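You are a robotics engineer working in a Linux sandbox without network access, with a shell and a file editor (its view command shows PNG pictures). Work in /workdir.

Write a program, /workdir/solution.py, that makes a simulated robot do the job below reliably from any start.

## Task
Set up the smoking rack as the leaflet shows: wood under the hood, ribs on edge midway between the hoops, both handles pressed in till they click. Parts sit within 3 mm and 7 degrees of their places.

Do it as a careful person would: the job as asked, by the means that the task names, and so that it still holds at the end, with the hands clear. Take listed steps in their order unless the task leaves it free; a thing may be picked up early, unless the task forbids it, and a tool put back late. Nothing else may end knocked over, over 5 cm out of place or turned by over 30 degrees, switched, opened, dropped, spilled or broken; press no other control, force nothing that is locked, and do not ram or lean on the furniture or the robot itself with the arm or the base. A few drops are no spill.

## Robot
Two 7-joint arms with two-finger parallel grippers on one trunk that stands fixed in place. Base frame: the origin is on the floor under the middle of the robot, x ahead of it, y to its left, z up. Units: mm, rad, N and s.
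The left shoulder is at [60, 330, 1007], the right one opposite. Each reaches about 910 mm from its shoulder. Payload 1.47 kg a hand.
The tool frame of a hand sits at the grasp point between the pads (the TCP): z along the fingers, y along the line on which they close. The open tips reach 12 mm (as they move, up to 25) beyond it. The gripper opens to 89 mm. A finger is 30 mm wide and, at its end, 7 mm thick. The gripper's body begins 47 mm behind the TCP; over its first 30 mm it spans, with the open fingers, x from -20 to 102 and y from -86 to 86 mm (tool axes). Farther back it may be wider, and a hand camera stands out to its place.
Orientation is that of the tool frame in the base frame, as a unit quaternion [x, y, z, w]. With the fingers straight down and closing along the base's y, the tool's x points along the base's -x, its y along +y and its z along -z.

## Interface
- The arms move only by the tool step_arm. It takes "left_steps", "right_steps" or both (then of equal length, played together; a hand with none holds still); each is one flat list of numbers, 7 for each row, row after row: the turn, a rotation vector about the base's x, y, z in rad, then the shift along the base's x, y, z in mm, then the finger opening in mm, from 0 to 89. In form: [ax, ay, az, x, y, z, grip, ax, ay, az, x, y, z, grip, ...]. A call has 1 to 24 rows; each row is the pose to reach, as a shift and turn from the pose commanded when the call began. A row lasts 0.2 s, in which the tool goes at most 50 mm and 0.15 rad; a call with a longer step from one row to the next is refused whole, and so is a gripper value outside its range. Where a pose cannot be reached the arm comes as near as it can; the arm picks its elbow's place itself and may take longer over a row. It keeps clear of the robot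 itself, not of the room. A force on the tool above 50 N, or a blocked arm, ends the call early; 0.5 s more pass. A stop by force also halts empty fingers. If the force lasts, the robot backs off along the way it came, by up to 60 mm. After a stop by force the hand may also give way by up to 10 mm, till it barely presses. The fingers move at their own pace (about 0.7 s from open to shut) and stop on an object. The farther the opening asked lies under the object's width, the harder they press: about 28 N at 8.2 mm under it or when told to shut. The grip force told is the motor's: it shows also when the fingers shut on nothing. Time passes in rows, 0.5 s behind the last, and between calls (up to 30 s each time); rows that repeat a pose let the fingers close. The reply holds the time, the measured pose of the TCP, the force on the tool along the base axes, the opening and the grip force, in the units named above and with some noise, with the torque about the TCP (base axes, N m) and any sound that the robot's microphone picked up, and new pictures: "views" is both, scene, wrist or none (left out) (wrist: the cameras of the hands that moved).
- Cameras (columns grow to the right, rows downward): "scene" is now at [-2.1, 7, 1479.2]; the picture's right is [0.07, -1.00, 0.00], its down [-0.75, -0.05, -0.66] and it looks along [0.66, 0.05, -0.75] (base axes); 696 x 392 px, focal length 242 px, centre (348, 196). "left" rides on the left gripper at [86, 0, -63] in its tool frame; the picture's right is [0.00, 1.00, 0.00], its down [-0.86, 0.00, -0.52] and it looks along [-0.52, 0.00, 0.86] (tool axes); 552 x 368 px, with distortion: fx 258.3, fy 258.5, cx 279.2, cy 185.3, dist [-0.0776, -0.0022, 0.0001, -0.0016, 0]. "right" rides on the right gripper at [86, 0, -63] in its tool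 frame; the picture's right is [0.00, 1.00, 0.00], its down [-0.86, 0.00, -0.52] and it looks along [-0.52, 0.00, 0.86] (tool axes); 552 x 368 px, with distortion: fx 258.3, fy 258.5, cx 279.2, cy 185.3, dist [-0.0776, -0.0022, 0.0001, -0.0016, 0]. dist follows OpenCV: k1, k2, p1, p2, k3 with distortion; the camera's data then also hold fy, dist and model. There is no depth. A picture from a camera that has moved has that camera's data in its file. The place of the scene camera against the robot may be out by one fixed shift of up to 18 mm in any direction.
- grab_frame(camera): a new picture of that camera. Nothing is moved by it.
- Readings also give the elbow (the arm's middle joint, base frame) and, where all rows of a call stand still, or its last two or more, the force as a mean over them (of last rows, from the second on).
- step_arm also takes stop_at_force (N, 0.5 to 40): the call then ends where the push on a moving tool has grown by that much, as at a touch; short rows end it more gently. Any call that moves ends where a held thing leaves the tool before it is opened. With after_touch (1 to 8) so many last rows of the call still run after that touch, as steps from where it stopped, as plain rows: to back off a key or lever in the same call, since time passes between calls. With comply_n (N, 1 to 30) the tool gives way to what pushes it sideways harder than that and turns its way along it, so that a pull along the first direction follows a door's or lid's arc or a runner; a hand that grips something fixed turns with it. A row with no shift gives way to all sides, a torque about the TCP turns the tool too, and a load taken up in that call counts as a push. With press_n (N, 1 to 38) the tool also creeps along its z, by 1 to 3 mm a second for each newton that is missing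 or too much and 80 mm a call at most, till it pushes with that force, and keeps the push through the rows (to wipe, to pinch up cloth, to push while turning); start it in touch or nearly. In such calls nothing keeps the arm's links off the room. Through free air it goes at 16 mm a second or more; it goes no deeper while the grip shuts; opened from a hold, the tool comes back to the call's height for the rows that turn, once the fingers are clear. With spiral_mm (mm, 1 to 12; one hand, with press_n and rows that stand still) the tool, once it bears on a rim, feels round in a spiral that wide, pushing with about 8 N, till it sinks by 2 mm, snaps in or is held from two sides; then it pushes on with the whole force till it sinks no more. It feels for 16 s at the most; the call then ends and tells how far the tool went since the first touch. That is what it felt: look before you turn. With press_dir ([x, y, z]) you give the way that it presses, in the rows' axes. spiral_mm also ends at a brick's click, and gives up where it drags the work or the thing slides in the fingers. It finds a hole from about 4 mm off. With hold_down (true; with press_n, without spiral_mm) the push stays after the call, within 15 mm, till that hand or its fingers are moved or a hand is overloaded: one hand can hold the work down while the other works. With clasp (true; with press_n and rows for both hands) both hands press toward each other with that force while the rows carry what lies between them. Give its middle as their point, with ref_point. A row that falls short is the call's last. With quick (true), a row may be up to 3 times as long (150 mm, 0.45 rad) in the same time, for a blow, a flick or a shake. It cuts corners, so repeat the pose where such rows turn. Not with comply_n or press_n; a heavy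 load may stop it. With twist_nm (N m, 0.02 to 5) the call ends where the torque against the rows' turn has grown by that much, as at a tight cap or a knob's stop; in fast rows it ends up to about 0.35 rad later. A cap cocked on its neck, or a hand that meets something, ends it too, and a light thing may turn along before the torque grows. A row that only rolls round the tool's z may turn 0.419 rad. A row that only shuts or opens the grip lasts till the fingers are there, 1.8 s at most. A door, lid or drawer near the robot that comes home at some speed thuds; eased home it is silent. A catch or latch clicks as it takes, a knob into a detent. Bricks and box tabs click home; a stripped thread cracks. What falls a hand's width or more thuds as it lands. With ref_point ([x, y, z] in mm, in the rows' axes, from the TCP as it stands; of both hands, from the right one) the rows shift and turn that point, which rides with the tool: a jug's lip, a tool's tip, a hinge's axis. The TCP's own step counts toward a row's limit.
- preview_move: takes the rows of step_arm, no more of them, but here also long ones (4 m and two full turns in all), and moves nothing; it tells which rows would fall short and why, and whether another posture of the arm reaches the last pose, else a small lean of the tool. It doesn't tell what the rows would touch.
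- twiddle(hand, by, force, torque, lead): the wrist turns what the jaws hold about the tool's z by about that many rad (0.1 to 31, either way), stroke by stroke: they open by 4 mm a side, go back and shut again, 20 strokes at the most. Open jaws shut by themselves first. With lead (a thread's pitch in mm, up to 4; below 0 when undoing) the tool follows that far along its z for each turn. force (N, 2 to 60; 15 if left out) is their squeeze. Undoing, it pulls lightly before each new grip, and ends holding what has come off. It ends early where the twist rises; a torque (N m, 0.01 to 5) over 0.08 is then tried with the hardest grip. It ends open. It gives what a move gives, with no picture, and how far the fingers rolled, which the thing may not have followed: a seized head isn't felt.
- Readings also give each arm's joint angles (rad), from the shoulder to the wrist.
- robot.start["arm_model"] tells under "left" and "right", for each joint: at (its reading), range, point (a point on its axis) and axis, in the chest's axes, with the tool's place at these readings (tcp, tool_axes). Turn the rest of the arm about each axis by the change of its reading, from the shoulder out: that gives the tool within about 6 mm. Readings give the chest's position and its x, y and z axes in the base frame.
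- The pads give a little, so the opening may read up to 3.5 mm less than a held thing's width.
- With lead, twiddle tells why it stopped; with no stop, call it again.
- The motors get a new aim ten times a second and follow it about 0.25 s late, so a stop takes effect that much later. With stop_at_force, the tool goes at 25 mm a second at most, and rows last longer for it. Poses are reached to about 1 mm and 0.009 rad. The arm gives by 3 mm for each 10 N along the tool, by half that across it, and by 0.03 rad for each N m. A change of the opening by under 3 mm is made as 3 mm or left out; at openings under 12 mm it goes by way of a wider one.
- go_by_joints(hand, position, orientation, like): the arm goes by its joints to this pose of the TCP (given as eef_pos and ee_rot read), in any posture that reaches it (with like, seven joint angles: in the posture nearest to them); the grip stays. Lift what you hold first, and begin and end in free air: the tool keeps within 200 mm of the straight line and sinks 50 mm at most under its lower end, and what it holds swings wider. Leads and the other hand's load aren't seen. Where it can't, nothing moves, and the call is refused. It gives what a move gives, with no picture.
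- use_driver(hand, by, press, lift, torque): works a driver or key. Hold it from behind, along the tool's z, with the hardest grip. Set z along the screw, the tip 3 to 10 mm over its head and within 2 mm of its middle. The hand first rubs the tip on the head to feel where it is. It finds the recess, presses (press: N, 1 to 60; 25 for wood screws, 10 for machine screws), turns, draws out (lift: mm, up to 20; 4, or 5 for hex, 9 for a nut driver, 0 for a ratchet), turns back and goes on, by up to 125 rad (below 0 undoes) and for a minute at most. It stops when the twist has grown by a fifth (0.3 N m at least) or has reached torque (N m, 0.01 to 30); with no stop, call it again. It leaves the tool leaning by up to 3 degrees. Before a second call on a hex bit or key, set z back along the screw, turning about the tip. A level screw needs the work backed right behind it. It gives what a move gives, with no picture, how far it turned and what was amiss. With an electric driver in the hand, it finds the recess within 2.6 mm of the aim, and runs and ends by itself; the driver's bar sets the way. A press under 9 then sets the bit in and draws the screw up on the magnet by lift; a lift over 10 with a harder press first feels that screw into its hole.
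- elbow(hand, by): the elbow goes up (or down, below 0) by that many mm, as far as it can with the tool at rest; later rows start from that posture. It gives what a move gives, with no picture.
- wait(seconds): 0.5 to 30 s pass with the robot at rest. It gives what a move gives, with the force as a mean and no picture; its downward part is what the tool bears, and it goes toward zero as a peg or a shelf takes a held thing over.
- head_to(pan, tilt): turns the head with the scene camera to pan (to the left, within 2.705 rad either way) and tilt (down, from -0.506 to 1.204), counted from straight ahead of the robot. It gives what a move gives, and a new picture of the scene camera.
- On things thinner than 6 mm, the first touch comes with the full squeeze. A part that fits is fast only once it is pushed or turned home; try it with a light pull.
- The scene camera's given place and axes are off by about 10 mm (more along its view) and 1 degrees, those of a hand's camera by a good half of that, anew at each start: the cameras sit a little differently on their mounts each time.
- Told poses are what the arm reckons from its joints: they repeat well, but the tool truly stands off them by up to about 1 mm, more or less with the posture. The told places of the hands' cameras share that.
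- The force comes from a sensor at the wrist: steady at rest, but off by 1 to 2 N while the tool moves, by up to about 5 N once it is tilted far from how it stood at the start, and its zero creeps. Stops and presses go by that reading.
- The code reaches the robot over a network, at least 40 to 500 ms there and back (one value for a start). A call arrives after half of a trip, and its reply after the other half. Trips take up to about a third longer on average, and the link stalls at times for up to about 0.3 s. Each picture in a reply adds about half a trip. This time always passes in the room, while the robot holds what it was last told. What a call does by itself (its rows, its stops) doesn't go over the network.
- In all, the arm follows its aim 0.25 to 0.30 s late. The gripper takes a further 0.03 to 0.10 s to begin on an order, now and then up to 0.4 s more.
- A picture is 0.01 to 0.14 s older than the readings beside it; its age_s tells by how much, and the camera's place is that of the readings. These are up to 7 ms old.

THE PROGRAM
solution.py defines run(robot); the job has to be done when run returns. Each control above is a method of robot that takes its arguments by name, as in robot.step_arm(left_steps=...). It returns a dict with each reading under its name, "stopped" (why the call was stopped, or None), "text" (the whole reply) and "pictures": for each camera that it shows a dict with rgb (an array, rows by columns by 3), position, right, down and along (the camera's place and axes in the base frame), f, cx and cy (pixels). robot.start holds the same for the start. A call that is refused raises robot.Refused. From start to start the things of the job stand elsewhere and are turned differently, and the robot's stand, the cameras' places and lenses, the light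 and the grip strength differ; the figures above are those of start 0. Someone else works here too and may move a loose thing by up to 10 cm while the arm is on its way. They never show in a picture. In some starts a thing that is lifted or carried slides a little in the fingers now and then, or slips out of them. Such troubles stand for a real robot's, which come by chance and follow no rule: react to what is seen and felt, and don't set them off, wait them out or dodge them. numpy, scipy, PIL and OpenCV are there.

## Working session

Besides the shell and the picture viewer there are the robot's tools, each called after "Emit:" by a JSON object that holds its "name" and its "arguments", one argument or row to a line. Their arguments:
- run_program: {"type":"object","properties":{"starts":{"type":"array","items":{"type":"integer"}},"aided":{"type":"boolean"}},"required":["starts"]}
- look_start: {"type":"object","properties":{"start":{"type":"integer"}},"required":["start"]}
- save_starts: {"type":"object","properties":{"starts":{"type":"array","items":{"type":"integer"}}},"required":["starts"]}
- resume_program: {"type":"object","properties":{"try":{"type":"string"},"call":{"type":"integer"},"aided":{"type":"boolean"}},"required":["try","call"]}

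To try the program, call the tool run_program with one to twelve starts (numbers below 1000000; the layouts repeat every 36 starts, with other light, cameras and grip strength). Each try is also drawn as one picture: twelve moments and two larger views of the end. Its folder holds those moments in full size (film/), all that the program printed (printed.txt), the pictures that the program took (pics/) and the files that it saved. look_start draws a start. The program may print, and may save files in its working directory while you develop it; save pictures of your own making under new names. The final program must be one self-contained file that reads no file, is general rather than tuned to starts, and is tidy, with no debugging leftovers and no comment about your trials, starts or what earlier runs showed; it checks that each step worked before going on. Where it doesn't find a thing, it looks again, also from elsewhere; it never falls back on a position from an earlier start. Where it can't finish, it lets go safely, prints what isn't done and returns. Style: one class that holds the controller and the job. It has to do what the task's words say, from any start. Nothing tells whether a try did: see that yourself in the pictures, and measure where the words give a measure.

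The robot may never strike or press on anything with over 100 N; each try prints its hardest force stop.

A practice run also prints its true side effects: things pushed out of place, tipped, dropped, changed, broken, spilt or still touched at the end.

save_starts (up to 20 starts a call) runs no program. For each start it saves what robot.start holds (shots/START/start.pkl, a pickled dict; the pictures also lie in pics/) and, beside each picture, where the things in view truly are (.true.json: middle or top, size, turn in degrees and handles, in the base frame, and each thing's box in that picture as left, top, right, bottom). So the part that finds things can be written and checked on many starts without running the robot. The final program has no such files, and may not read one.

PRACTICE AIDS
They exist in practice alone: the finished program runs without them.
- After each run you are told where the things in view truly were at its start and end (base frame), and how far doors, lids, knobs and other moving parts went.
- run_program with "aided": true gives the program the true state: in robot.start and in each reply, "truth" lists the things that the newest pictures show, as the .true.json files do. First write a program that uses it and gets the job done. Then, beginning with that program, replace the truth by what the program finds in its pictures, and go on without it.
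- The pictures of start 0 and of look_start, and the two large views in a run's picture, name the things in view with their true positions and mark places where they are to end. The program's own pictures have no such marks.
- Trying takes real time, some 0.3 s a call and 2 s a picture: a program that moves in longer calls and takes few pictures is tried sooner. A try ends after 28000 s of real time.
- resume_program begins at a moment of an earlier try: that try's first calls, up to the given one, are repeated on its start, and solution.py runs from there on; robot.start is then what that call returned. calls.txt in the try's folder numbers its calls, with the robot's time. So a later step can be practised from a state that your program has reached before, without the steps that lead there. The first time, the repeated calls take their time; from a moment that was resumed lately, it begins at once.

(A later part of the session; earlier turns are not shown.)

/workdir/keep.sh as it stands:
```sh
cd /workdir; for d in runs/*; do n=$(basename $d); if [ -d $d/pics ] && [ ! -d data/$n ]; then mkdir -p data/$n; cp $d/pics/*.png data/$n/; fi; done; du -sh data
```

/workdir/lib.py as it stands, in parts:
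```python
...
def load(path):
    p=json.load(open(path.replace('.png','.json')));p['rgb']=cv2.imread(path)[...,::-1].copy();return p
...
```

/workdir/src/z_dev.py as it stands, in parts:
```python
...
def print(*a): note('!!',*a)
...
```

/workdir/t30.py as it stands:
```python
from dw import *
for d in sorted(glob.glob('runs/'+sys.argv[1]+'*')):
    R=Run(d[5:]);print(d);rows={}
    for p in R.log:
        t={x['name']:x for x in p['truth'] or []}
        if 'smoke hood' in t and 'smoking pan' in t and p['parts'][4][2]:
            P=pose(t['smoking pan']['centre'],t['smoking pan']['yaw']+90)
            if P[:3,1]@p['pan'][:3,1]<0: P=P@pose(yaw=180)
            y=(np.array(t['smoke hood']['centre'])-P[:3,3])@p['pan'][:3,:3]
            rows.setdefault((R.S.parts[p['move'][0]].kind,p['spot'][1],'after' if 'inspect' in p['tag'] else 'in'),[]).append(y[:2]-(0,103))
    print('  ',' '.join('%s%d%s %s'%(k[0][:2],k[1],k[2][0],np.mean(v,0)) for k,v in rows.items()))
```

```bash
cd /workdir; sh keep.sh; LIM=70 python3 rep.py 026 | grep -v REFUSED | cut -c1-175
```

```text
1.6G	data
== 026_start123 END t 1755.0 calls 1014 pics 221 real 3773
   claim[49] handle ['- far', '[-0.6 0.4 0.8] y-0 t1/0']
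   SHOVE[68] chunk [ 812. -319.6 753. ] ('right', array([ 0., -25., -25.]), array([ 14. , -24.2, 0. ]))
   !! chunk: no hand could get at it
   locate[236] 2 chunk 0.82 1.2 0.97 [-0.2 1.1 -0.3] y-1 t0/0 [-1.8 1.1 -1. ]
   inhand[334] hoop2 [-0.8 -0. -9.3 -0.5 0.8 -0. ] err [ -0.2 -0.2 -10.8] y-0 t1/0 nominal [ 0.6 0. -1.5] y-0 t2/0 sc 0.46 0.54
   DROP[489] hoop [633.1 -25.7 932.3]
   claim[498] hoop [None]
   fallen[492] hoop 0.77 3.9 1.00 [590. -91.6 748.2] [-0.1 -1.5 0.2] y-3 t90/90 {(590, -90, 748, 90)}
   PICK[506] hoop right FALLEN [-88.1 0.8 0. ] depth 5.2 cost 21.1 [589.9 -91.7 748.1]
   SHOVE[652] rib [ 677.5 -496.9 779. ] ('right', array([ 0., -52., -25.]), array([ 24.2, -14. , 0. ]))
   !! rib: no hand could get at it
   locate[817] 2 handle 0.62 1.8 0.93 - far
   locate[871] 2 handle 0.64 1.6 0.94 - far [ 0.4 -0.1 0.6]
== 026_start124 END t 2262.5 calls 1239 pics 282 real 5108
   claim[48] handle ['[ 0.9 -0.3 0. ] y-1 t1/0', '- far']
   SHOVE[66] chunk [ 562.5 -305.3 759.5] ('left', array([ 0., -52., -25.]), array([ 24.2, -14. , 0. ]))
   !! chunk: no hand could get at it
   DROP[219] chunk [649.9 104.7 884.7]
   DROP[519] hoop [723.2 186.3 931. ]
   claim[529] hoop [None]
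   fallen[523] hoop 0.50 2.9 1.00 [831.7 240.6 745.8] [-0.3 -0.4 2.8] y-6 t86/90 {(832, 241, 743, 90)}
   claim[529] hoop [None]
   claim[539] hoop [None]
   fallen[531] hoop 0.47 3.5 1.00 [830.7 242.2 744.2] [-1.2 1.3 1.2] y-5 t93/90 {(832, 241, 743, 90)}
   claim[539] hoop [None]
   claim[550] hoop [None]
   fallen[542] hoop 0.36 1.6 1.00 [ 776.7 -395.2 779. ] - far {(832, 241, 743, 90)}
   DROP[573] hoop [708.3 220.4 931. ]
   claim[583] hoop [None]
   fallen[577] hoop 0.45 3.3 1.00 [765.2 207.4 747.3] [ 0.9 -1.6 -3.7] y38 t89/102 {(766, 209, 751, 102), (835, 240, 743, 90)}
   claim[583] hoop [None]
   claim[593] hoop [None]
   fallen[585] hoop 0.47 1.7 1.00 [644. 158.9 762.3] - far {(766, 209, 751, 102), (835, 240, 743, 90)}
   claim[593] hoop [None]
   claim[604] hoop [None]
   fallen[596] hoop 0.43 1.9 1.00 [ 760.7 -394.4 776.3] - far {(766, 209, 751, 102), (835, 240, 743, 90)}
   claim[604] hoop ['[ 0.9 -1.6 -3.7] y38 t89/102']
   locate[608] 4 hoop 0.48 3.8 1.00 [-6. 1. 3.3] y-3 t97/90
   PICK[620] hoop left FALLEN [ 0.5 -34.1 0. ] depth 8 cost 20.4 [829. 240.6 748.1]
   PICK[725] hoop left FALLEN [-113.5 -25.5 13.2] depth 8 cost 20.9 [764.9 207.8 753.1]
   SHOVE[806] rib [ 778.3 -214.7 779.3] ('right', array([ 54., -40., -25.]), array([28., 0., 0.]))
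   !! rib: no hand could get at it
   [910] shift lift None stopped in row 5 (right hand): the held thing left the tool
   !! rib: it slipped out
   claim[921] rib [None]
   fallen[915] rib 0.46 3.8 0.59 [ 671.5 -156.5 778.9] [ 0.5 0.5 -0.1] y-0 t1/0 set()
   locate[994] 2 handle 0.63 1.8 0.94 - far
   DROP[1013] handle [705.5 167. 964.5]
   claim[1023] handle [None]
   fallen[1017] handle 0.57 1.9 0.96 [890. 47.5 769.8] - far set()
   claim[1023] handle ['- far']
   PICK[1098] handle left FALLEN [ 8.2 -50.6 -14.3] depth 12 cost 19.2 [890. 48.6 771.7]
   locate[1162] 2 handle 0.61 1.4 0.98 - far [-0.3 0.3 1.6]
   [1179] press press None stopped in row 11 (right hand): the arm was blocked
   press[1179] 38 [ 15.1 -285.9 23. ] [-1.1 -1.7 2.1] stopped in row 11 (right hand): the arm was blocked
== 026_start125 END t 2165.6 calls 1302 pics 289 real 4974
   claim[49] handle ['[0.2 1.5 0.4] y-1 t0/0', '- far']
   SHOVE[67] chunk [ 645.9 -224.3 764.6] ('left', array([ 0., -52., -25.]), array([ 24.2, -14. , 0. ]))
   !! chunk: no hand could get at it
   DROP[112] chunk [671.3 0.1 884.6]
   DROP[336] hoop [725.2 110.4 930.6]
   claim[347] hoop [None]
   fallen[341] hoop 0.74 3.9 1.00 [751.2 73.6 748.5] [-2.3 -1.1 0.5] y-55 t90/90 {(751, 71, 748, 90)}
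   PICK[355] hoop left FALLEN [-85.3 -19. -0. ] depth 5.2 cost 24.7 [751.1 73.3 748.3]
   DROP[576] hoop [746.7 146.8 931.3]
   claim[587] hoop [None]
   fallen[580] hoop 0.56 2.8 1.00 [812.6 110.7 750.2] [-1.1 1.4 0.2] y-89 t88/90 {(813, 109, 750, 90)}
   PICK[654] hoop left FALLEN [-29.8 -20.3 12.8] depth 8 cost 25.8 [811.7 110.8 750.5]
   SHOVE[732] rib [ 742.5 -390.5 779.1] ('right', array([ -0., -52., 25.]), array([24.2, 14. , 0. ]))
   !! rib: no hand could get at it
   DROP[775] rib [ 749.3 -168.4 917.1]
   DROP[839] rib [ 724.8 -162.3 917. ]
   claim[849] rib [None]
   fallen[843] rib 0.45 3.2 0.83 [611.7 -62.4 759.3] [-0.6 -0.3 -3.7] y-15 t69/105 {(612, -63, 763, 105), (759, -144, 766, 63)}
   claim[849] rib ['[-0.6 -0.3 -3.7] y-15 t69/105']
   [851] SURPRISE bring.inspect.look_round.look rib [ 759. -144. 766.] tilt 63 by 30
   PICK[857] rib right FALLEN [ 79.3 -13.5 -21.2] depth 25.999999987139006 cost 14.6 [611.8 -62.5 763.6]
   locate[912] 2 rib 0.05 1.8 0.72 [ 4. -20.1 5.7] y-1 t0/62 BAD
   !! rib: no hand could get at it
   claim[924] rib [None]
   fallen[918] rib 0.48 3.8 0.93 [ 758.7 -144. 764.7] [-0.3 -0. -1.3] y-1 t59/62 {(713, 17, 774, 180), (759, -144, 766, 62)}
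   PICK[966] rib right FALLEN [-11.9 -17.8 31.8] depth 16.99999998612971 cost 16.2 [ 758.9 -144.5 763.9]
   squeeze[974] right 57.99999993296026 54.8 False tip z 751.4
   !! rib: the fingers didn't close on it squarely
   claim[989] rib [None]
   fallen[982] rib 0.56 3.9 0.91 [ 758.7 -143.8 767.9] [-0.3 0.2 1.9] y-1 t125/59 {(759, -144, 766, 59), (713, 17, 774, 180)}
   PICK[997] rib right FALLEN [-1.6 -0.2 36.4] depth 14.199999985097413 cost 18.9 [ 759. -144.2 768.8]
   locate[1055] 2 handle 0.61 1.8 0.93 - far
   DROP[1074] handle [731.9 294.9 963.7]
   claim[1084] handle [None]
   fallen[1078] handle 0.62 3.6 0.94 [676.8 165.8 773.2] - far set()
   claim[1084] handle ['- far']
   locate[1086] 4 handle 0.69 3.9 0.94 - far
   PICK[1096] handle left FALLEN [-88.6 -21.5 -0. ] depth 8 cost 17.2 [676.8 165.5 772. ]
   locate[1161] 2 handle 0.64 1.8 0.98 - far [-0.2 0.3 0.9]
== 026_start126 END t 1633.0 calls 1072 pics 235 real 3565
   claim[48] handle ['- far', '[-0.6 -0.8 -0.2] y-1 t1/0']
   SHOVE[66] chunk [ 558. -324.1 764.3] ('right', array([ -0., -52., 25.]), array([24.2, 14. , 0. ]))
   !! chunk: no hand could get at it
   DROP[494] hoop [716.8 194.8 930.9]
   claim[504] hoop [None]
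   fallen[498] hoop 0.64 3.7 1.00 [622.9 275.8 753.3] [-1.4 0.5 0.3] y-10 t89/90 {(622, 277, 753, 90)}
   PICK[584] hoop left FALLEN [48. 0.5 -0. ] depth 5.2 cost 18.3 [622.9 275.1 754.6]
   SHOVE[665] rib [ 659.2 -398.6 779.8] ('right', array([ 0., -52., -25.]), array([ 24.2, -14. , 0. ]))
   !! rib: no hand could get at it
   DROP[708] rib [702.4 -83.8 917.4]
   claim[718] rib ['[-1.3 -3.1 -1.4] y0 t19/25']
   inhand[743] rib1 [-1.7 -0. -2.9 -0. 1.2 -0. ] err [-3.4 -1.4 -1.2] y0 t1/3 nominal [-1.1 -1.4 2. ] y0 t0/3 sc 0.17 0.44
   inhand[753] rib1 [-1. -0. -2. -0. 1.1 -0. ] err [-2.9 -2. -0.4] y0 t0/3 nominal [-1.3 -2. 2. ] y0 t1/3 sc 0.46 0.47
      PICK[726] rib right - feels 9.5 10.4 -0.2
   locate[879] 2 handle 0.64 1.8 0.96 - far
   locate[929] 2 handle 0.61 1.8 0.98 - far [ 0.1 0.2 -0.2]
   press[1010] 38 [ -1.4 -291.3 18.9] [-0.3 0. 37.8]
   [1011] press press pop None
   [1012] shift latch snap None
   press[1025] 38 [16.3 -1.5 19.6] [-2.3 2.6 38.2]
== 026_start127 END t 1960.9 calls 1214 pics 266 real 4382
   claim[48] handle ['[-0.6 -0. -0.3] y-0 t0/0', '- far']
   SHOVE[66] chunk [ 650.6 -440.2 760.7] ('right', array([ -0., -52., 25.]), array([24.2, 14. , 0. ]))
   !! chunk: no hand could get at it
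   still[101] chunk 0.24 [-0.4 -0. -0.1 -0. -0. 1.2]
   still[105] chunk 0.21 [-0.1 -0.1 0. -0. 0. 0.8]
   DROP[230] chunk [ 652.3 -104.6 885. ]
   DROP[343] hoop [699.2 -58.7 930.7]
   claim[352] hoop [None]
   fallen[346] hoop 0.73 3.8 1.00 [706.1 -50.1 747.5] [-1. 1.2 -0.5] y82 t93/90 {(705, -49, 748, 90)}
   PICK[360] hoop right FALLEN [ 0.6 -10. 0. ] depth 5.2 cost 19.1 [706.1 -50. 748.2]
   inhand[413] hoop2 [ 0.9 -0. 2. -0.9 4.9 0. ] err [-1. 0.4 -4.1] y1 t6/1 nominal [-2.4 0.1 -5.9] y1 t11/1 sc 0.53 0.53
   SHOVE[690] rib [ 734.5 -386.8 779.2] ('right', array([ -0., -52., 25.]), array([24.2, 14. , 0. ]))
   !! rib: no hand could get at it
   DROP[801] rib [ 730.2 -148.7 916.9]
   claim[811] rib [None]
   fallen[805] rib 0.54 3.5 0.73 [ 733.8 -124.6 769.9] [-1.3 1.1 -0.1] y72 t100/88 {(734, -123, 770, 88)}
   PICK[854] rib right FALLEN [ 13.9 -14.4 11.2] depth 20.999999987740896 cost 17.0 [ 733.8 -124.4 769.2]
   inhand[875] rib3 [-0.2 -0. -0.2 0. -0.1 0. ] err [-1.1 -3.1 -1.8] y51 t77/107 nominal [-1. -2.7 -1.8] y51 t77/107 sc 0.08 0.23
   inhand[887] rib3 [-0.4 0. -0.4 0. -0.2 -0. ] err [-1. -3.9 -2.4] y51 t78/107 nominal [-0.8 -3.3 -2.6] y51 t78/107 sc 0.09 0.25
   inhand[899] rib3 [-0.7 0. -0.7 0. -0.3 -0. ] err [-1. -3.8 -2.4] y51 t78/107 nominal [-0.7 -2.8 -2.6] y51 t78/107 sc 0.08 0.27
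   inhand[911] rib3 [-0.6 0. -0.6 0. -0.2 -0. ] err [-1.4 -3.8 -2.1] y52 t78/107 nominal [-1.1 -3. -2.3] y52 t78/107 sc 0.08 0.26
   inhand[923] rib3 [-0.5 0. -0.4 0. -0.3 -0. ] err [-0.3 -3.8 -1.9] y52 t78/107 nominal [-0. -3.1 -2.1] y52 t78/107 sc 0.08 0.23
   inhand[935] rib3 [-0.8 0. -0.5 0. -0.3 -0. ] err [-1.4 -4.2 -2.1] y52 t78/106 nominal [-1.1 -3.2 -2.5] y52 t78/106 sc 0.09 0.24
   LAID[943] [ 630.9 -250.3 777.1]
   !! rib: the hands get no proper hold of it
   claim[955] rib [None]
   fallen[949] rib 0.50 3.6 0.66 [ 600.4 -252.9 764.1] [-2.8 -0.7 2.1] y-84 t92/90 {(600, -250, 762, 90)}
   locate[957] 4 rib 0.47 3.9 0.64 [-3. -0.2 2.2] y-84 t91/90
   PICK[963] rib right FALLEN [ 1.2 -10.3 -1.5] depth 25.999999987996134 cost 14.0 [ 600. -253. 764.2]
   locate[1013] 2 handle 0.66 1.8 0.95 - far
   locate[1069] 2 handle 0.61 1.8 0.97 - far [-0.1 -0. -0.3]
   press[1165] 38 [ 33.5 -290.2 19.3] [-2. 0.1 38.1]
== 026_start128 END t 2260.8 calls 1307 pics 287 real 5001
   claim[48] handle ['[-0.3 0.8 -0.2] y0 t0/0', '- far']
   SHOVE[66] chunk [ 600.6 -174. 763.3] ('right', array([ -0., -52., 25.]), array([24.2, 14. , 0. ]))
   !! chunk: no hand could get at it
      PICK[206] chunk right - feels 11.0 -0.3
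   DROP[436] hoop [703. 215.4 930.9]
   claim[446] hoop [None]
   fallen[440] hoop 0.52 3.6 1.00 [689.3 151.8 785.7] [-0.6 -0.2 0.7] y-42 t88/90 {(690, 152, 785, 90)}
   PICK[454] hoop left FALLEN [ 45.9 -1.9 -24. ] depth 8 cost 19.0 [689.1 151.6 787.4]
   SHOVE[671] rib [ 678.6 -246. 779.2] ('right', array([ -0., -52., 25.]), array([24.2, 14. , 0. ]))
   !! rib: no hand could get at it
   DROP[746] rib [695.4 -97.7 917.2]
   DROP[814] rib [ 686.2 -110.5 916.7]
   claim[824] rib [None]
   fallen[818] rib 0.54 4.0 0.69 [ 676.2 -158.1 763.8] [ 2.9 -0.5 1.8] y73 t91/90 {(676, -161, 762, 90)}
   DROP[846] rib [705.6 -89.8 911.9]
   claim[856] rib [None]
   fallen[850] rib 0.42 3.5 0.92 [ 763.3 -135.8 773. ] [-3.2 0.3 1. ] y-88 t91/90 {(676, -161, 762, 90), (763, -139, 772, 90)}
   claim[856] rib ['[-3.2 0.3 1. ] y-88 t91/90']
   locate[858] 4 rib 0.52 3.4 0.72 [ 0.7 -2.6 2.7] y7 t93/90
   PICK[864] rib right FALLEN [-11.3 -0.2 3.2] depth 20.999999987981163 cost 14.3 [ 676.1 -158.3 764.7]
   [906] SURPRISE bring.inspect.look rib [ 772. -138. 762.] tilt 93 by 14
   locate[906] 2 rib 0.62 1.6 0.73 [ 0.1 -0.5 0. ] y0 t0/0 [ 1.5 -1.1 0. ]
   locate[912] 4 rib 0.25 3.7 0.95 [ 0.7 -6.1 11.8] y-71 t97/93 BAD
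   claim[918] rib [None]
   !! rib: it isn't as it was seen
   claim[927] rib [None]
   fallen[921] rib 0.46 3.9 0.95 [ 773. -138.3 764.3] [0. 1.1 2.3] y-73 t112/93 {(772, -138, 762, 93)}
   PICK[935] rib right FALLEN [-7. -7.5 25.9] depth 25.999999986399118 cost 14.4 [ 772.7 -138.8 770.3]
   inhand[961] rib3 [ 0.4 -0. 0.3 -0. -0.3 -0. ] err [0.8 7.7 3.6] y1 t43/34 nominal [0.3 7.3 3.7] y0 t43/34 sc 0.10 0.16
   squeeze[963] left 24 27.2 False tip z 946.7
   inhand[975] rib3 [ 0.5 -0. 0.4 -0. -0.5 -0. ] err [0.3 7.3 3. ] y-0 t43/34 nominal [-0.2 6.7 3. ] y-1 t43/34 sc 0.09 0.18
   squeeze[977] left 24 27.2 False tip z 947.5
   inhand[989] rib3 [ 0.6 -0. 0.6 -0. -0.8 -0. ] err [0.7 6.8 2.8] y0 t43/34 nominal [-0. 5.8 2.8] y-1 t43/34 sc 0.10 0.16
   squeeze[991] left 24 26.8 False tip z 947.7
   inhand[1003] rib3 [ 0.8 -0. 1. -0. -1.1 -0. ] err [1.2 7.2 3.2] y1 t43/34 nominal [0.1 5.7 3.1] y-1 t43/34 sc 0.10 0.18
   squeeze[1005] left 24 26.8 False tip z 947.0
   inhand[1017] rib3 [ 1. -0. 1.5 -0. -1.4 -0. ] err [0.7 7.2 2.9] y1 t43/34 nominal [-0.7 5.1 2.7] y-1 t43/34 sc 0.12 0.21
   squeeze[1019] left 24 26.8 False tip z 946.2
   inhand[1031] rib3 [ 1.5 -0. 2. -0. -1.6 -0. ] err [1.5 8.2 2.5] y0 t43/34 nominal [-0.5 5.6 2.4] y-1 t43/34 sc 0.15 0.19
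   squeeze[1033] left 24 26.8 False tip z 945.8
   LAID[1045] [ 564. -199.3 791.6]
   !! rib: the hands get no proper hold of it
   claim[1057] rib [None]
   fallen[1051] rib 0.50 4.0 0.74 [ 600.1 -204.8 764.1] [-1.7 -1.1 2.1] y-32 t93/90 {(601, -203, 762, 90)}
   PICK[1065] rib right FALLEN [-2.4 -0.2 -0.7] depth 25.99999998799913 cost 12.9 [ 600.3 -204.7 763.7]
   locate[1173] 2 handle 0.61 1.8 0.93 - far
   locate[1234] 2 handle 0.57 1.9 0.98 - far [-0.4 -0. 1.3]
   locate[1292] 2 rib 0.60 1.6 0.72 [ 0.6 -0.1 0.6] y0 t0/0 [ 1.5 -1.2 0.1]
```

```bash
cd /workdir && for s in 123 124 125 126 127 128; do echo == $s; awk '/PICK.*handle/{f=1} f' runs/026_start$s/notes.txt | grep -v "still\|refit\|REFUSED\|claim\|fallen" | grep "PICK\|press\|snap\|pop\|feel\|locate.*handle\|!!" | cut -c1-130; done
```

```text
== 123
 PICK[821] handle left - [  9.2 -24.7 -26.9] depth 24 cost 3.9 [693.6 335.3 794.4] -> (0, -146.0)
  feel[849] 1.1 [ 0.3 -0.6  1.3]
  press[850] 10 [ 0.1 -0.9  1. ] [-0.8  1.   8.9] 
  press[851] 17.0 [-0.1 -0.9  0.7] [-1.6  1.2 16.8] 
  press[852] 1 [-2.3  1.8  1.4] [ 0.5 -1.7 -1.2] 
  locate[871] 2 handle 0.64 1.6 0.94 - far [ 0.4 -0.1  0.6] 
  locate[879] 2 handle 0.59 1.8 0.92 [-0.8 -0.2  0. ] y0 t0/0  
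 PICK[883] handle left - [ -2.9 -18.1   0.2] depth 24 cost 0.0 [691.2 291.8 794. ] -> (0, 146.0)
  feel[912] 1.6 [ 0.5 -0.7  0.6]
  press[913] 10 [ 1.1 -0.7  1.7] [-0.7  0.   9.3] 
  press[914] 17.0 [ 2.  -1.4  0.9] [-1.1  0.6 16. ] 
  press[915] 1 [-0.5  0.8  1. ] [ 1.1 -0.8  0.5] 
  locate[939] 2 handle 0.62 1.8 0.97 [-1.5  0.2  0.5] y0 t0/0 [-0.3 -0.2  1.1] 
  press[952] 10 [   6.7 -292.6   22.1] [-0.9  0.2  9.7] 
  press[953] 16 [   7.  -292.3   21.6] [-0.7  0.2 15.4] 
  press[954] 22 [   8.1 -291.    21. ] [-0.4  0.2 21.9] 
   [955] press press snap None
  press[955] 28 [   7.5 -292.1   19.2] [-2.  -0.5 27.4] 
  press[956] 1 [   1.9 -292.4   20.1] [0.  0.2 1. ] 
  press[965] 10 [13.9 -2.4 22. ] [-0.2 -0.2  9.5] 
  press[966] 16 [14.5 -3.1 21.8] [-0.8 -0.5 15.3] 
  press[967] 22 [15.2 -3.9 20.7] [-0.4 -1.3 22.2] 
   [968] press press snap None
  press[968] 28 [15.7 -1.8 19.1] [ 0.6  0.6 28.1] 
  press[969] 1 [10.9  0.1 19.5] [-0.1 -0.7  1. ] 
!! The rack is set up.
== 124
 PICK[998] handle left - [  2.4 -38.3   0. ] depth 24 cost 1.7 [704.9 484.6 793.7] -> (0, -146.0)
!! handle: dropped
  locate[1026] 2 handle 0.58 1.8 0.92 [-0.5 -0.2 -0.4] y-0 t0/0  
 PICK[1030] handle left - [  2.3 -37.7   0.5] depth 24 cost 1.7 [706.5 440.8 793.6] -> (0, -146.0)
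  feel[1058] 0.8 [-0.1 -0.1 -0.1]
  press[1059] 10 [ 0.9 -1.2  0.1] [0.2 0.1 8.2] 
   [1060] press press snap None
  press[1060] 17.0 [-0.3 -1.  -1.4] [-1.8  1.8 15.1] 
  press[1061] 1 [-0.4  0.2 -1.2] [-0.1  0.1  2.1] 
  locate[1080] 2 handle 0.58 1.8 0.96 [-0.5  0.  -0.2] y0 t1/0 [0.1 0.2 0.1] 
  locate[1088] 4 handle 0.62 4.0 0.89 [ 1.3 -1.1 -0.9] y-0 t131/128  
 PICK[1098] handle left FALLEN [  8.2 -50.6 -14.3] depth 12 cost 19.2 [890.   48.6 771.7] -> (0, 146.0)
  feel[1139] 0.6 [ 0.  -1.   1.8]
  press[1140] 10 [0.6 0.4 0.2] [ 0.2 -1.2  9.8] 
  press[1141] 17.0 [ 1.   0.9 -0.2] [-1.8 -2.9 17.2] 
  press[1142] 1 [-0.7 -1.3  0.2] [ 0.8 -2.5  0.4] 
  locate[1162] 2 handle 0.61 1.4 0.98 - far [-0.3  0.3  1.6] 
  press[1174] 10 [  10.9 -286.7   23.8] [-1.4 -1.4  9.7] 
  press[1175] 16 [  11.1 -286.6   23.6] [-0.8 -1.8 15.7] 
  press[1176] 22 [  11.3 -286.5   23.5] [-0.5 -1.3 21.5] 
  press[1177] 28 [  12.  -286.3   23.1] [ 0.1 -1.5 27.2] 
  press[1178] 33 [  13.1 -286.2   22.8] [-0.3 -1.5 32.4] 
   [1179] press press None stopped in row 11 (right hand): the arm was blocked; the commanded pose is now the measured one
  press[1179] 38 [  15.1 -285.9   23. ] [-1.1 -1.7  2.1] stopped in row 11 (right hand): the arm was blocked; the commanded pose i
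  press[1180] 1 [  15.1 -285.9   22.8] [-0.1 -1.3  1.7] 
  press[1189] 10 [15.4  5.  23. ] [-0.9  0.4 10.5] 
  press[1190] 16 [15.9  4.9 22.6] [-0.6  0.7 16.3] 
  press[1191] 22 [16.9  4.3 22.2] [-0.3  0.2 21.4] 
   [1192] press press snap None
  press[1192] 28 [16.4  5.4 20.2] [ 0.2  1.5 27.8] 
  press[1193] 1 [11.9  5.  20.6] [0.3 0.6 0.9] 
!! The rack is set up.
== 125
 PICK[1059] handle left - [ -1.  -48.1   0.6] depth 24 cost 3.1 [738.8 446.5 793.9] -> (0, -146.0)
!! handle: dropped
  locate[1086] 4 handle 0.69 3.9 0.94 - far  
 PICK[1096] handle left FALLEN [-88.6 -21.5  -0. ] depth 8 cost 17.2 [676.8 165.5 772. ] -> (0, -146.0)
  feel[1136] 1.2 [-0.3 -0.2  1.1]
  press[1137] 10 [0.8 0.2 0.8] [-1.9 -0.3 10. ] 
  press[1138] 17.0 [1.7 0.7 0.3] [-2.3 -0.7 17. ] 
  press[1139] 1 [-0.2 -0.6  0.5] [2.6 0.4 0.5] 
  locate[1161] 2 handle 0.64 1.8 0.98 - far [-0.2  0.3  0.9] 
  locate[1170] 2 handle 0.61 1.8 0.93 [-0.4  1.6 -0.2] y-0 t0/0  
 PICK[1174] handle left - [ -0.5 -18.1   0.3] depth 24 cost 0.0 [738.6 402.6 793.8] -> (0, 146.0)
  feel[1203] 1.8 [ 1.1  1.7 -0.1]
  press[1204] 10 [ 1.4 -0.6  1.3] [-0.9  2.5 10.1] 
  press[1205] 17.0 [ 2.2 -0.9  0.9] [-1.2  2.7 16. ] 
  press[1206] 1 [-0.   0.   1.1] [1.9 2.  0.6] 
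  locate[1228] 2 handle 0.64 1.8 0.98 [-0.2  1.3 -0.1] y0 t1/0 [-0.5 -0.   0.6] 
  press[1240] 10 [14.8 -1.2 23.4] [ 0.2  1.5 10.5] 
  press[1241] 16 [15.5 -2.5 23.1] [-1.2  1.4 16.5] 
   [1242] press press snap None
  press[1242] 22 [14.6 -0.7 21.6] [-1.1  3.2 21.8] 
  press[1243] 1 [10.7 -0.2 21.9] [0.6 1.3 0.9] 
  press[1252] 10 [  18.  -291.2   24.5] [-1.7 -0.5 10.8] 
  press[1253] 16 [  18.  -291.3   24.3] [-0.2  0.2 15. ] 
   [1254] press press snap None
  press[1254] 22 [  17.2 -292.7   23. ] [ 0.  -0.7 21.1] 
  press[1255] 1 [  13.2 -293.7   23.6] [0.  0.  1.1] 
!! The rack is set up.
== 126
 PICK[883] handle left - [ -1.7 -37.8   0.2] depth 24 cost 2.3 [733.2 431.9 793.7] -> (0, -146.0)
  feel[907] 0.6 [-0.5  0.6  0.1]
  press[908] 10 [ 1.2 -0.8 -0. ] [-1.   1.6  8.9] 
   [909] press press snap None
  press[909] 17.0 [ 0.5 -0.3 -1.4] [-3.2  3.1 16.8] 
  press[910] 1 [ 0.3 -0.2 -1.2] [-1.2  1.2  2. ] 
  locate[929] 2 handle 0.61 1.8 0.98 - far [ 0.1  0.2 -0.2] 
  locate[937] 2 handle 0.61 1.8 0.94 [-0.9 -1.  -0. ] y-1 t1/0  
 PICK[941] handle left - [ -1.7 -17.4   0.3] depth 24 cost 0.0 [732.1 388.  794. ] -> (0, 146.0)
  feel[967] 2.1 [-0.6  1.   0.6]
  press[968] 10 [1.3 0.2 1.7] [-2.1  1.7  9.2] 
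   [969] press press snap None
  press[969] 17.0 [ 0.8 -0.3  0.3] [-3.5  1.1 16.1] 
  press[970] 1 [ 0.3 -0.2  0.4] [2.4 0.1 0.1] 
  locate[994] 2 handle 0.60 1.8 0.98 [-1.2 -0.  -0.1] y0 t0/0 [-0.2 -0.2 -0.1] 
  press[1005] 10 [  -4.9 -291.5   20.9] [-1.5  0.4  9.1] 
  press[1006] 16 [  -4.3 -291.6   20.4] [-0.6 -0.2 15.7] 
  press[1007] 22 [  -3.8 -291.7   19.9] [-0.5  0.2 22.5] 
  press[1008] 28 [  -2.  -291.4   19.2] [-0.9  0.5 28. ] 
  press[1009] 33 [  -1.4 -291.4   18.9] [-2.2 -0.8 33.9] 
  press[1010] 38 [  -1.4 -291.3   18.9] [-0.3  0.  37.8] 
   [1011] press press pop None
  press[1011] 1 [  -7.4 -292.7   19.6] [0.3 0.7 1.3] 
   [1012] shift latch snap None
  press[1020] 10 [12.8 -1.5 21.5] [-2.3  2.6 10.5] 
  press[1021] 16 [13.2 -1.5 21.1] [-0.2  2.1 15.3] 
  press[1022] 22 [14.1 -1.6 20.9] [-1.9  2.4 22.2] 
  press[1023] 28 [15.3 -1.6 20. ] [-0.8  1.3 28.2] 
  press[1024] 33 [16.3 -1.6 19.6] [-1.4  2.1 32. ] 
  press[1025] 38 [16.3 -1.5 19.6] [-2.3  2.6 38.2] 
  press[1026] 1 [11.1 -0.9 20.5] [0.7 1.8 2.2] 
!! The rack is set up.
== 127
 PICK[1017] handle left - [ -4.5 -48.1   0.4] depth 24 cost 2.5 [704.6 452.9 794. ] -> (0, -146.0)
  feel[1047] 0.8 [0.2 0.  0.7]
  press[1048] 10 [ 1.5 -0.8  0.1] [-1.2  1.1  9.1] 
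   [1049] press press snap None
  press[1049] 17.0 [ 0.3 -1.1 -1.4] [-3.6  2.5 16.2] 
  press[1050] 1 [-0.1  0.4 -1.1] [ 2.6 -0.8  0.7] 
  locate[1069] 2 handle 0.61 1.8 0.97 - far [-0.1 -0.  -0.3] 
  locate[1077] 2 handle 0.62 1.8 0.92 [-0.7 -0.1  0.3] y-0 t0/0  
 PICK[1081] handle left - [ -4.1 -17.8   0.2] depth 24 cost 0.0 [701.3 409.  794.3] -> (0, 146.0)
  feel[1109] 0.8 [ 0.1  0.2 -1.5]
  press[1110] 10 [ 1.6 -0.3  0.4] [-1.6  0.8 10. ] 
  press[1111] 17.0 [ 2.4 -0.4 -0. ] [-1.   0.4 16.2] 
  press[1112] 1 [0.1 0.2 0.2] [2.3 0.4 1. ] 
  locate[1135] 2 handle 0.64 1.8 0.98 [-0.9  0.1  0. ] y0 t0/0 [-0.5  0.1  0.9] 
  press[1147] 10 [14.4 -0.8 22.6] [-0.9  0.1  9.5] 
  press[1148] 16 [14.5 -1.2 22.2] [-0.4 -0.1 15.5] 
  press[1149] 22 [14.6 -2.7 21.6] [-0.7 -0.6 21. ] 
   [1150] press press snap None
  press[1150] 28 [15.5 -0.4 19.7] [-0.7  1.3 27.8] 
  press[1151] 1 [10.9  0.3 20.1] [1.9 0.3 1. ] 
  press[1160] 10 [  29.8 -290.8   21.3] [0.9 1.  8.4] 
  press[1161] 16 [  30.3 -290.6   20.9] [-1.  -0.1 16.3] 
  press[1162] 22 [  31.2 -290.5   20.5] [ 0.3  0.9 22.3] 
  press[1163] 28 [  32.2 -290.1   19.7] [ 1.7  1.2 27.2] 
  press[1164] 33 [  33.6 -290.1   19.4] [-2.6 -0.7 34.2] 
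  press[1165] 38 [  33.5 -290.2   19.3] [-2.   0.1 38.1] 
  press[1166] 1 [  27.1 -291.3   20.2] [0.9 0.8 1.4] 
!! The rack is set up.
== 128
 PICK[1118] handle left - [ -3.4 -28.7   0.1] depth 24 cost 0.8 [705.3 422.4 793.2] -> (0, -146.0)
  feel[1144] 0.8 [-0.2 -0.2  2.5]
  press[1145] 10 [ 0.7 -0.8  0.4] [-1.   0.   9.7] 
  press[1146] 17.0 [ 0.9 -2.3 -0.2] [-2.7  0.  16.2] 
  press[1147] 1 [-0.3  0.6  1.2] [ 0.1 -0.5 -0.1] 
  locate[1165] 2 handle 0.56 1.8 0.95 [0.2 0.7 0.3] y-0 t0/0 [ 0.4 -0.   1.2] 
  locate[1173] 2 handle 0.61 1.8 0.93 - far  
 PICK[1177] handle left - [ -3.4 -18.   -0.1] depth 24 cost 0.0 [708.2 466.4 793.5] -> (0, 146.0)
  feel[1207] 1.5 [-0.5 -0.6  1.3]
  press[1208] 10 [ 0.6 -0.9  1. ] [-2.   0.3  9.2] 
  press[1209] 17.0 [ 1.5 -1.2  0.6] [-2.8  0.1 16.9] 
  press[1210] 1 [ 0.  -0.6  0.8] [ 1.1 -0.5  0.9] 
  locate[1234] 2 handle 0.57 1.9 0.98 - far [-0.4 -0.   1.3] 
  press[1247] 10 [   2.4 -290.7   23.4] [-1.1  0.8  9.8] 
   [1248] press press snap None
  press[1248] 16 [   1.3 -292.1   22. ] [-0.4 -0.2 16. ] 
  press[1249] 1 [  -2.1 -292.7   22.2] [0.  0.6 0.8] 
  press[1258] 10 [12.4 -1.9 23. ] [-1.2 -0.6  9.8] 
  press[1259] 16 [13.  -2.4 22.6] [-2.2 -0.4 16.1] 
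   [1260] press press snap None
  press[1260] 22 [12.3 -1.6 21. ] [-2.5  0.2 22.5] 
  press[1261] 1 [ 8.1 -0.8 21.7] [-0.9 -0.5  1. ] 
!! The rack is set up.
```

```bash
cd /workdir && cat runs/0*/notes.txt | grep -E "^   \[[0-9]+\] [a-z_<>]+ [a-z_<>]+ " | grep -v "REFUSED\|SURPRISE\|SHORT" | sed -E 's/^ *\[[0-9]+\] //; s/row [0-9]+//; s/\((left|right) hand\)//; s/[0-9.]+ N/N/' | cut -c1-110 | sort | uniq -c | sort -rn | head -30; for d in runs/0*; do [ -f $d/notes.txt ] && echo -n "$(grep -c ' snap None' $d/notes.txt) "; done
```

```text
     38 press press snap None
     20 shift put thud None
      6 move travel None stopped in  : the held thing left the tool; the commanded pose is now the measured one
      3 shift lift None stopped in  : the held thing left the tool; the commanded pose is now the measured one
      2 shift set_grip thud, thud None
      2 shift set_grip thud None
      1 shift withdraw thud None
      1 shift withdraw None stopped in  : the held thing left the tool; the commanded pose is now the measured one
      1 shift put thud, thud, thud None
      1 shift pick None stopped in  : the held thing left the tool; the commanded pose is now the measured one
      1 shift pick None stopped in  : the force on the tool passed its limit at N (the readings are from after the sto
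      1 shift latch snap None
      1 shift latch pop None
      1 press press pop None
      1 press press None stopped in  : the arm was blocked; the commanded pose is now the measured one
0 0 0 0 0 0 0 2 2 2 0 2 2 2 2 0 0 0 0 0 0 0 0 0 1 1 2 2 2 2 2 0 2 2 2 3 2 2 
```

```bash
cd /workdir && grep -B6 -A10 "inhand\[334\]" runs/026_start123/notes.txt | grep -v REFUSED | cut -c1-200; python3 t30.py 026 | sed -E 's/(ho|ri|ha)-?[0-9]+i \[[^]]*\]//g' | cut -c1-330; grep -h -A4 "SHOVE" runs/026*/notes.txt | grep -v "refit\|!!" | cut -c1-150 | head -40
```

```text
  inhand[315] hoop2 [-0.2 -0.   0.  -0.1  0.1 -0. ] err [-0.5 -1.  -1.2] y-0 t0/0 nominal [-0.2 -0.9 -1.2] y-0 t0/0 sc 0.53 0.54 rel [-0.2  0.7 34.8] 1s
  feel[317] 6.1 [-0.1  0.2 -1.9]
  press[318] 16 [ 0.1  0.7 -2.7] [-3.   0.3 15.4] 
  press[319] 27.2 [-0.2  0.6 -3.6] [-3.   0.  26.4] 
  press[320] 1 [-2.2 -0.7 -2.8] [2.6 0.4 1.8] 
  refit[321] in_hand pan 0.80 0.4 [-1.8 -0.7 -0.5 -0.3] [-0.7 -0.5  0.4] y0 t0/0
  inhand[334] hoop2 [-0.8 -0.  -9.3 -0.5  0.8 -0. ] err [ -0.2  -0.2 -10.8] y-0 t1/0 nominal [ 0.6  0.  -1.5] y-0 t2/0 sc 0.46 0.54 rel [ -0.3   0.2 -11.4] 1s
  refit[343] inspect pan 0.66 1.3 [-0.2  0.5 -0.1 -0.1] [0.  0.1 0.3] y0 t0/0
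  locate[343] 2 hoop 0.64 1.6 1.00 [-0.4  0.2 -0.7] y-0 t1/0 [-0.   0.  -1.2] 
  refit[349] inspect board 0.80 1.3 [-0.4  0.4 -0.   0.1] 
  locate[349] 2 hoop 0.50 1.7 1.00 [-0.9  0.4 -0.9] y-0 t0/0  
 PICK[353] hoop left - [ -3.4 -28.1   0.5] depth 19 cost 1.6 [683.1 142.4 774.1] -> (0, -70.0)
  still[360] hoop 0.46 [ 0.2 -1.5 -0.1 -0.3 -0.1 -2.3] 
  still[365] hoop 0.58 [ 0.4 -0.4 -0.1 -0.2 -0.1 -0.1] 
  refit[371] in_hand pan 0.67 0.5 [-0.5  0.   0.   0.1] [-0.5  0.1  0.3] y0 t0/0
  inhand[378] hoop2 [ 0.3 -0.  -0.  -0.5  0.1 -0. ] err [-0.7 -0.5 -1.6] y0 t1/1 nominal [-1.  -0.3 -1.6] y0 t0/1 sc 0.52 0.52 rel [ 0.6  0.3 36. ] 1s
  feel[382] 8.6 [ 0.7 -1.2  0.4]
runs/026_start123
   ho103a [-0.1 -0. ]  ho-114a [1. 1.]  ho-70a [0.8 1.1]  ho-26a [0.2 1.1]  ho18a [0.4 1.1]  ho62a [-0.4  1. ]  ri40a [-0.4  1. ]  ri-4a [-0.4  1. ]  ri-48a [-0.4  1. ]  ri-92a [-0.4  1. ]  ha-146a [-0.3  1. ]  ha146a [-0.3  1. ]
runs/026_start124
   ho103a [-0.2 -0. ]  ho-114a [ 0. -0.]  ho-70a [ 0.5 -0. ]  ho-26a [ 0.1 -0. ]  ho18a [ 0.3 -0. ]  ho62a [ 0.7 -0. ]  ri40a [ 0.7 -0. ]  ri-4a [ 0.7 -0. ]  ri-48a [ 0.7 -0. ]  ri-92a [ 0.7 -0. ]  ha-146a [0.5 1. ]  ha146a [0.6 1. ]
runs/026_start125
   ho103a [-1.1  0.1]  ho-114a [-1.   1.1]  ho-70a [-0.5  1. ]  ho-26a [-0.9  1. ]  ho18a [-0.9  0.3]  ho62a [-0.6  1. ]  ri40a [-0.5  1. ]  ri-4a [-0.6  1. ]  ri-48a [-0.6  1. ]  ri-92a [-0.6  1. ]  ha-146a [-0.5  1.1]  ha146a [-0.6  1.1]
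runs/026_start126
   ho103a [-0.2  0.1]  ho-114a [1.3 0.2]  ho-70a [0.7 0.2]  ho-26a [0.2 0.2]  ho18a [0.1 1. ]  ho62a [1.2 0.3]  ri40a [1.2 0.3]  ri-4a [1.1 0.3]  ri-48a [1.1 0.3]  ri-92a [1.1 0.3]  ha-146a [1.2 0.3]  ha146a [0.2 0.4]
runs/026_start127
   ho103a [0.3 0.1]  ho-114a [0.1 0.1]  ho-70a [0.2 0.1]  ho-26a [-0.  -0.9]  ho18a [0.1 0.1]  ho62a [-0.5  0.2]  ri40a [-0.4  0.2]  ri-4a [-0.4  0.2]  ri-48a [-0.4  0.2]  ri-92a [-0.4  0.2]  ha-146a [-0.4  0.2]  ha146a [-0.4  0.2]
runs/026_start128
   ho103a [0.4 1. ]  ho-114a [0.7 1.1]  ho-70a [1.7 1.2]  ho-26a [1.1 1.6]  ho18a [0.  2.1]  ho62a [0.7 1.1]  ri40a [1.1 1.1]  ri-4a [1.1 1.1]  ri-48a [1.  1.1]  ri-92a [1.  1.1]  ha-146a [0.8 1.1]  ha146a [0.9 1.1]
 SHOVE[68] chunk [ 812.  -319.6  753. ] ('right', array([  0., -25., -25.]), array([ 14. , -24.2,   0. ]))
 claim[87] chunk ['[ 0.5  0.  -0.7] y0 t0/90']
  locate[89] 2 chunk 0.67 2.0 0.98 [-0.2  0.4  0. ] y-0 t0/90  
--
 SHOVE[652] rib [ 677.5 -496.9  779. ] ('right', array([  0., -52., -25.]), array([ 24.2, -14. ,   0. ]))
 claim[672] rib ['[-0.2  0.2  0.4] y0 t0/0']
  locate[674] 2 rib 0.49 2.0 0.56 [-0.6 -0.   0.3] y0 t0/0  
--
 SHOVE[66] chunk [ 562.5 -305.3  759.5] ('left', array([  0., -52., -25.]), array([ 24.2, -14. ,   0. ]))
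 claim[88] chunk ['[ 0.3 -0.1 -2.2] y-0 t26/29']
  locate[93] 2 chunk 0.64 2.0 0.98 [ 0.5  0.9 -1.5] y-0 t0/0  
--
 SHOVE[806] rib [ 778.3 -214.7  779.3] ('right', array([ 54., -40., -25.]), array([28.,  0.,  0.]))
 claim[826] rib ['[ 0.4  0.9 -0.1] y-0 t0/0']
  locate[828] 2 rib 0.48 2.0 0.60 [-0.5  0.3  0.2] y-0 t0/0  
--
 SHOVE[67] chunk [ 645.9 -224.3  764.6] ('left', array([  0., -52., -25.]), array([ 24.2, -14. ,   0. ]))
 claim[86] chunk ['[ 0.4 -0.1 -0.2] y0 t0/0']
  locate[91] 2 chunk 0.67 2.0 0.98 [ 0.8  1.6 -0.6] y0 t0/0  
--
 SHOVE[732] rib [ 742.5 -390.5  779.1] ('right', array([ -0., -52.,  25.]), array([24.2, 14. ,  0. ]))
 claim[753] rib ['[ 0.3  0.1 -0.2] y0 t0/0']
  locate[755] 2 rib 0.51 2.0 0.62 [ 0.2 -0.8 -0. ] y0 t0/0  
--
 SHOVE[66] chunk [ 558.  -324.1  764.3] ('right', array([ -0., -52.,  25.]), array([24.2, 14. ,  0. ]))
 claim[87] chunk ['[-1.3  1.  -0.3] y-0 t0/0']
  locate[91] 2 chunk 0.61 2.0 0.94 [-0.5  0.5  0. ] y0 t0/0  
--
 SHOVE[665] rib [ 659.2 -398.6  779.8] ('right', array([  0., -52., -25.]), array([ 24.2, -14. ,   0. ]))
 claim[686] rib ['[ 1.6 -0.3  0.3] y-0 t0/0']
  locate[688] 2 rib 0.56 2.0 0.66 [-1.3 -0.1  0.6] y-0 t0/0  
--
 SHOVE[66] chunk [ 650.6 -440.2  760.7] ('right', array([ -0., -52.,  25.]), array([24.2, 14. ,  0. ]))
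 claim[87] chunk ['[ 0.   0.4 -0.4] y-2 t25/27']
  locate[91] 2 chunk 0.55 2.0 0.93 [-0. -0.  0.] y-1 t0/0  
--
 SHOVE[690] rib [ 734.5 -386.8  779.2] ('right', array([ -0., -52.,  25.]), array([24.2, 14. ,  0. ]))
 claim[710] rib ['[-0.1 -0.6  0.4] y0 t0/0']
  locate[712] 2 rib 0.46 2.0 0.61 [-0.2 -0.9 -0.7] y0 t0/0  
--
```

```bash
cd /workdir && grep -l " pop None" runs/0*/notes.txt; for f in $(grep -l "latch pop None" runs/0*/notes.txt); do grep -B22 -A14 "latch pop" $f | cut -c1-170; grep -n "def latch" -A24 $(dirname $f)/solution.py; done; grep -l -i "pop" runs/0*/printed.txt
```

```text
runs/021_start110/notes.txt
runs/026_start126/notes.txt
   [1321] REFUSED go_by_joints ['put', 'put', 'travel', 'swing', 'go'] it found no way there; nothing moved
  refit[1325] in_hand pan 0.67 0.2 [-0.2 -1.4 -0.   0. ] [-0.3 -2.  -0.1] y0 t0/0
   [1328] REFUSED go_by_joints ['travel', 'swing', 'swing', 'swing', 'go'] it found no way there; nothing moved
  inhand[1332] handle [ 7.4  6.6 -9.1  8.8 -7.  -0.2] err - far nominal - far sc 0.31 0.50 rel [-51.8  -7.2 128.1]
!! handle: the hand can't reach its aim
   [1339] REFUSED go_by_joints ['withdraw', 'lay_down', 'travel', 'swing', 'go'] it found no way there; nothing moved
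   [1343] shift set_grip thud, thud None
   [1344] shift withdraw thud None
  refit[1348] search pan 0.50 0.5 [2.7 1.  0.2 0.3] [ 2.4 -0.9  0.1] y1 t0/0
  fallen[1348] handle 0.21 2.5 0.00 [462.2 115.8 770.2] - far set()
 claim[1348] handle 59s [None]
  fallen[1356] handle 0.17 3.6 0.00 [782.3 276.3 757.4] - far set()
 claim[1356] handle 72s [None]
  fallen[1367] handle 0.29 2.5 0.00 [682.7  25.4 765.4] - far set()
 claim[1367] handle 78s [None]
!! SKIP handle dev: not found
  press[1382] 10 [16.7 -3.6 17.9] [-0.6  0.4  8.9] 
  press[1383] 16 [17.9 -2.9 17.5] [-1.4  0.6 15.2] 
  press[1384] 22 [19.1 -1.9 16.8] [-1.1  0.6 21.8] 
   [1385] press press snap None
  press[1385] 28 [19.1 -3.4 14.9] [-1.8 -0.9 27.9] 
  press[1386] 1 [14.3 -3.6 15.5] [1.  2.  1.4] 
   [1387] shift latch pop None
  refit[1391] inspect pan 0.74 0.6 [-2.2  0.7  0.2 -0.3] [ 0.2 -0.3  0.4] y0 t0/0
  locate[1391] 2 hood 0.63 2.0 1.00 [ 0.5 -0.6 -0.1] y0 t0/0 [-0.2  1.3 -0.5] 
  refit[1399] inspect pan 0.72 0.7 [-0.1  0.1 -0.  -0. ] [ 0.1 -0.1  0.3] y0 t0/0
  locate[1399] 2 rib 0.55 1.6 0.63 [ 0.2 -0.6  0.2] y-0 t0/0 [ 0.7 -0.8 -0. ] 
  refit[1407] inspect pan 0.74 0.7 [ 0.  -0.2 -0.   0. ] [ 0.1 -0.3  0.3] y0 t0/0
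  locate[1407] 2 rib 0.57 1.7 0.65 [0.  0.1 0.2] y-0 t0/0 [-1.3 -0.1 -0.1] 
  refit[1415] inspect pan 0.72 0.7 [ 0.  -0.1 -0.  -0. ] [ 0.2 -0.4  0.3] y0 t0/0
  locate[1415] 2 rib 0.59 1.7 0.59 [0.1 0.7 0.4] y0 t0/0 [-0.3 -0.3 -0.1] 
!! The rack is set up.
END t 2421.0 calls 1421 pics 349 real 5983
1602:    def latch(self, part):
1603-        """Presses a handle down with the shut finger tips, harder and harder, until it clicks."""
1604-        tip = pose((12, 0, -finger_length(0)))
1605-        ways = [(hand, part.pose @ pose(44 * UP) @ tool_pose(yaw=yaw, lean=lean) @ tip, lean)
1606-                for hand in SIDE for yaw in (0, 180) for lean in (8, 18, 28, 38, 48)]
1607-        hand, top, _ = min(ways, key=lambda way: strain(*way[:2]) + way[2] / 15)
1608-        self.rest(OTHER[hand])
1609-        self.travel(hand, shifted(top, 40 * UP))
1610-        self.set_grip(hand, 0)
1611-        self.settle(hand, shifted(top, 15 * UP))
1612-        self.shift(hand, -17 * UP, step=4, stop_at_force=4)
1613-        self.sounds.clear()
1614-        for force in (10, 16, 22, 28, 33, 38):
1615-            if "snap" not in self.sounds:
1616-                self.press(hand, force)
1617-        self.press(hand, 1)
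1618-        self.shift(hand, 40 * UP)
1619-        part.pressed = part.clicked or "snap" in self.sounds
1620-        if not part.pressed:
1621-            part.placed, part.spot = False, None
1622-            raise Setback("it didn't click")
1623-
1624-    def bring(self, move):
1625-        """Takes a part, after a close look, to its place or to where the other hand can reach it."""
1626-        part, place = move.part, move.place
runs/011_start3/printed.txt
```

```bash
cd /workdir && grep -n -i "pop\|snap" runs/0*/printed.txt | cut -c1-220 | head -30; echo; tail -45 runs/011_start3/printed.txt | cut -c1-230; python3 - <<'E'
import pickle
for run,n0 in (('021_start110',1360),('026_start126',900)):
    L=pickle.load(open(f'runs/{run}/log.pkl','rb'));prev=None
    for p in L:
        if p['n']>n0:
            t=[(x['name'][:3],x['centre'],x['yaw'],x['tilt']) for x in p['truth'] if x['name'] in('carrying handle','smoking pan')]
            if t!=prev: print(run,p['n'],t)
            prev=t
print([x for x in p['truth'] if 'handle' in x['name']])
E
```

```text
runs/009_start1/printed.txt:47:    ["left joints allow a turn about the tool's z of: [4.014, -3.142]", 'heard: snap']
runs/011_start3/printed.txt:18:      f 20 d [-0.1 -3.2  0.4] F [-1.8  0.9 18.2] ['snap']  -> [-0.5 -0.   0. ] 0 
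runs/011_start3/printed.txt:20:   EVENT handle up t 562.3 d [-0.  -0.2 -0.1] tilt 1 z 814.0 open 16.0 ['pop'] None
runs/011_start3/printed.txt:23:      f 20 d [ 0.1 -0.2  0.2] F [-4.2  1.4 18.4] ['snap']  -> [0.5 0.  0. ] 0 
runs/013_start73/printed.txt:18:    if part.tries < 3 and not self.still_there(part, self.snap(hand)):
runs/013_start73/printed.txt:20:  File "solution.py", line 1323, in snap

[4, 1, 5, 4, 2]
chunk left lean 18 roll 0 grip 25  dz 0.4  -> [ 0.7 -1.  -0.5] 0 
chunk left lean 28 roll 0 grip 24  dz -0.5  -> [-0.3 -0.7 -0.5] 0 
chunk right lean 48 roll 0 grip 26  dz 0.4  -> [-0.3  0.7 -0.5] 0 
chunk right lean 38 roll 0 grip 24  dz 6.3 stop -> [-1.3  1.   4.5] 25 
hood left lean 18 roll 0 grip 27  dz 12.1 stop -> [ 0.2  1.  -0.5] 0 
hoop left lean 18 roll 0 grip 26  dz 7.9  pressed dz -0.4 F [-0.8  0.7 15.4] -> [-1. -0.  0.] 0 
hoop left lean 18 roll 0 grip 27  dz 7.5  pressed dz -0.3 F [-0.5 -0.2 14.6] -> [-0.8 -0.   0. ] 0 
hoop left lean 18 roll 0 grip 27  dz 9.6  pressed dz -0.5 F [-3.2  0.7 15.8] -> [0.5 0.  0. ] 2 
hoop left lean 18 roll 0 grip 27  dz 8.7  pressed dz 0.3 F [-1.8  0.2 15.2] -> [0.7 0.  0. ] 2 
hoop left lean 18 roll 12 grip 26  dz 7.8  pressed dz -0.1 F [-0.9  1.3 16.4] -> [-0.1  0.   0. ] 0 
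rib right lean 28 roll 0 grip 22  dz 4.9  -> [-0.7 -0.   0. ] 0 
rib right lean 28 roll 0 grip 28  dz 5.1  -> [1.1 1.  0. ] 0 
rib right lean 18 roll 0 grip 24  dz 4.8  -> [0.8 0.  0. ] 0 
rib right lean 18 roll 0 grip 23  dz 4.5  -> [-0.4 -0.   0. ] 0 
handle left lean 28 roll 0 grip 27  dz 1.2 stop
      f 10 d [ 1.3 -2.3  1.4] F [-0.3  0.5  9.1] [] 
      f 20 d [-0.1 -3.2  0.4] F [-1.8  0.9 18.2] ['snap']  -> [-0.5 -0.   0. ] 0 
   MOVED handle [730. 491. 794.] [677. -87. 789.]
   EVENT handle up t 562.3 d [-0.  -0.2 -0.1] tilt 1 z 814.0 open 16.0 ['pop'] None
handle left lean 28 roll 0 grip 26  dz 1.1 
      f 10 d [ 1.8 -0.4  1.4] F [-1.8 -0.1  8.9] [] 
      f 20 d [ 0.1 -0.2  0.2] F [-4.2  1.4 18.4] ['snap']  -> [0.5 0.  0. ] 0 
021_start110 1362 [('smo', [700.0, -109.0, 749.0], -101.0, 0), ('car', [672.0, -253.0, 790.0], -101.0, 0)]
021_start110 1391 [('smo', [700.0, -109.0, 749.0], -101.0, 0), ('car', [673.0, -249.0, 789.0], -101.0, 5)]
026_start126 903 [('smo', [691.0, -3.0, 749.0], -94.0, 0), ('car', [733.0, 389.0, 794.0], -91.0, 0)]
026_start126 955 [('smo', [691.0, -3.0, 749.0], -94.0, 0), ('car', [701.0, 142.0, 824.0], -94.0, 1)]
026_start126 958 [('smo', [691.0, -3.0, 749.0], -94.0, 0), ('car', [701.0, 141.0, 824.0], -94.0, 1)]
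026_start126 971 [('smo', [691.0, -3.0, 749.0], -94.0, 0), ('car', [701.0, 143.0, 789.0], -94.0, 0)]
[{'name': 'carrying handle', 'centre': [701.0, 143.0, 789.0], 'size': [16.0, 117.0, 88.0], 'yaw': -94.0, 'tilt': 0, 'foot_top_z': [745.0, 833.0]}]
```

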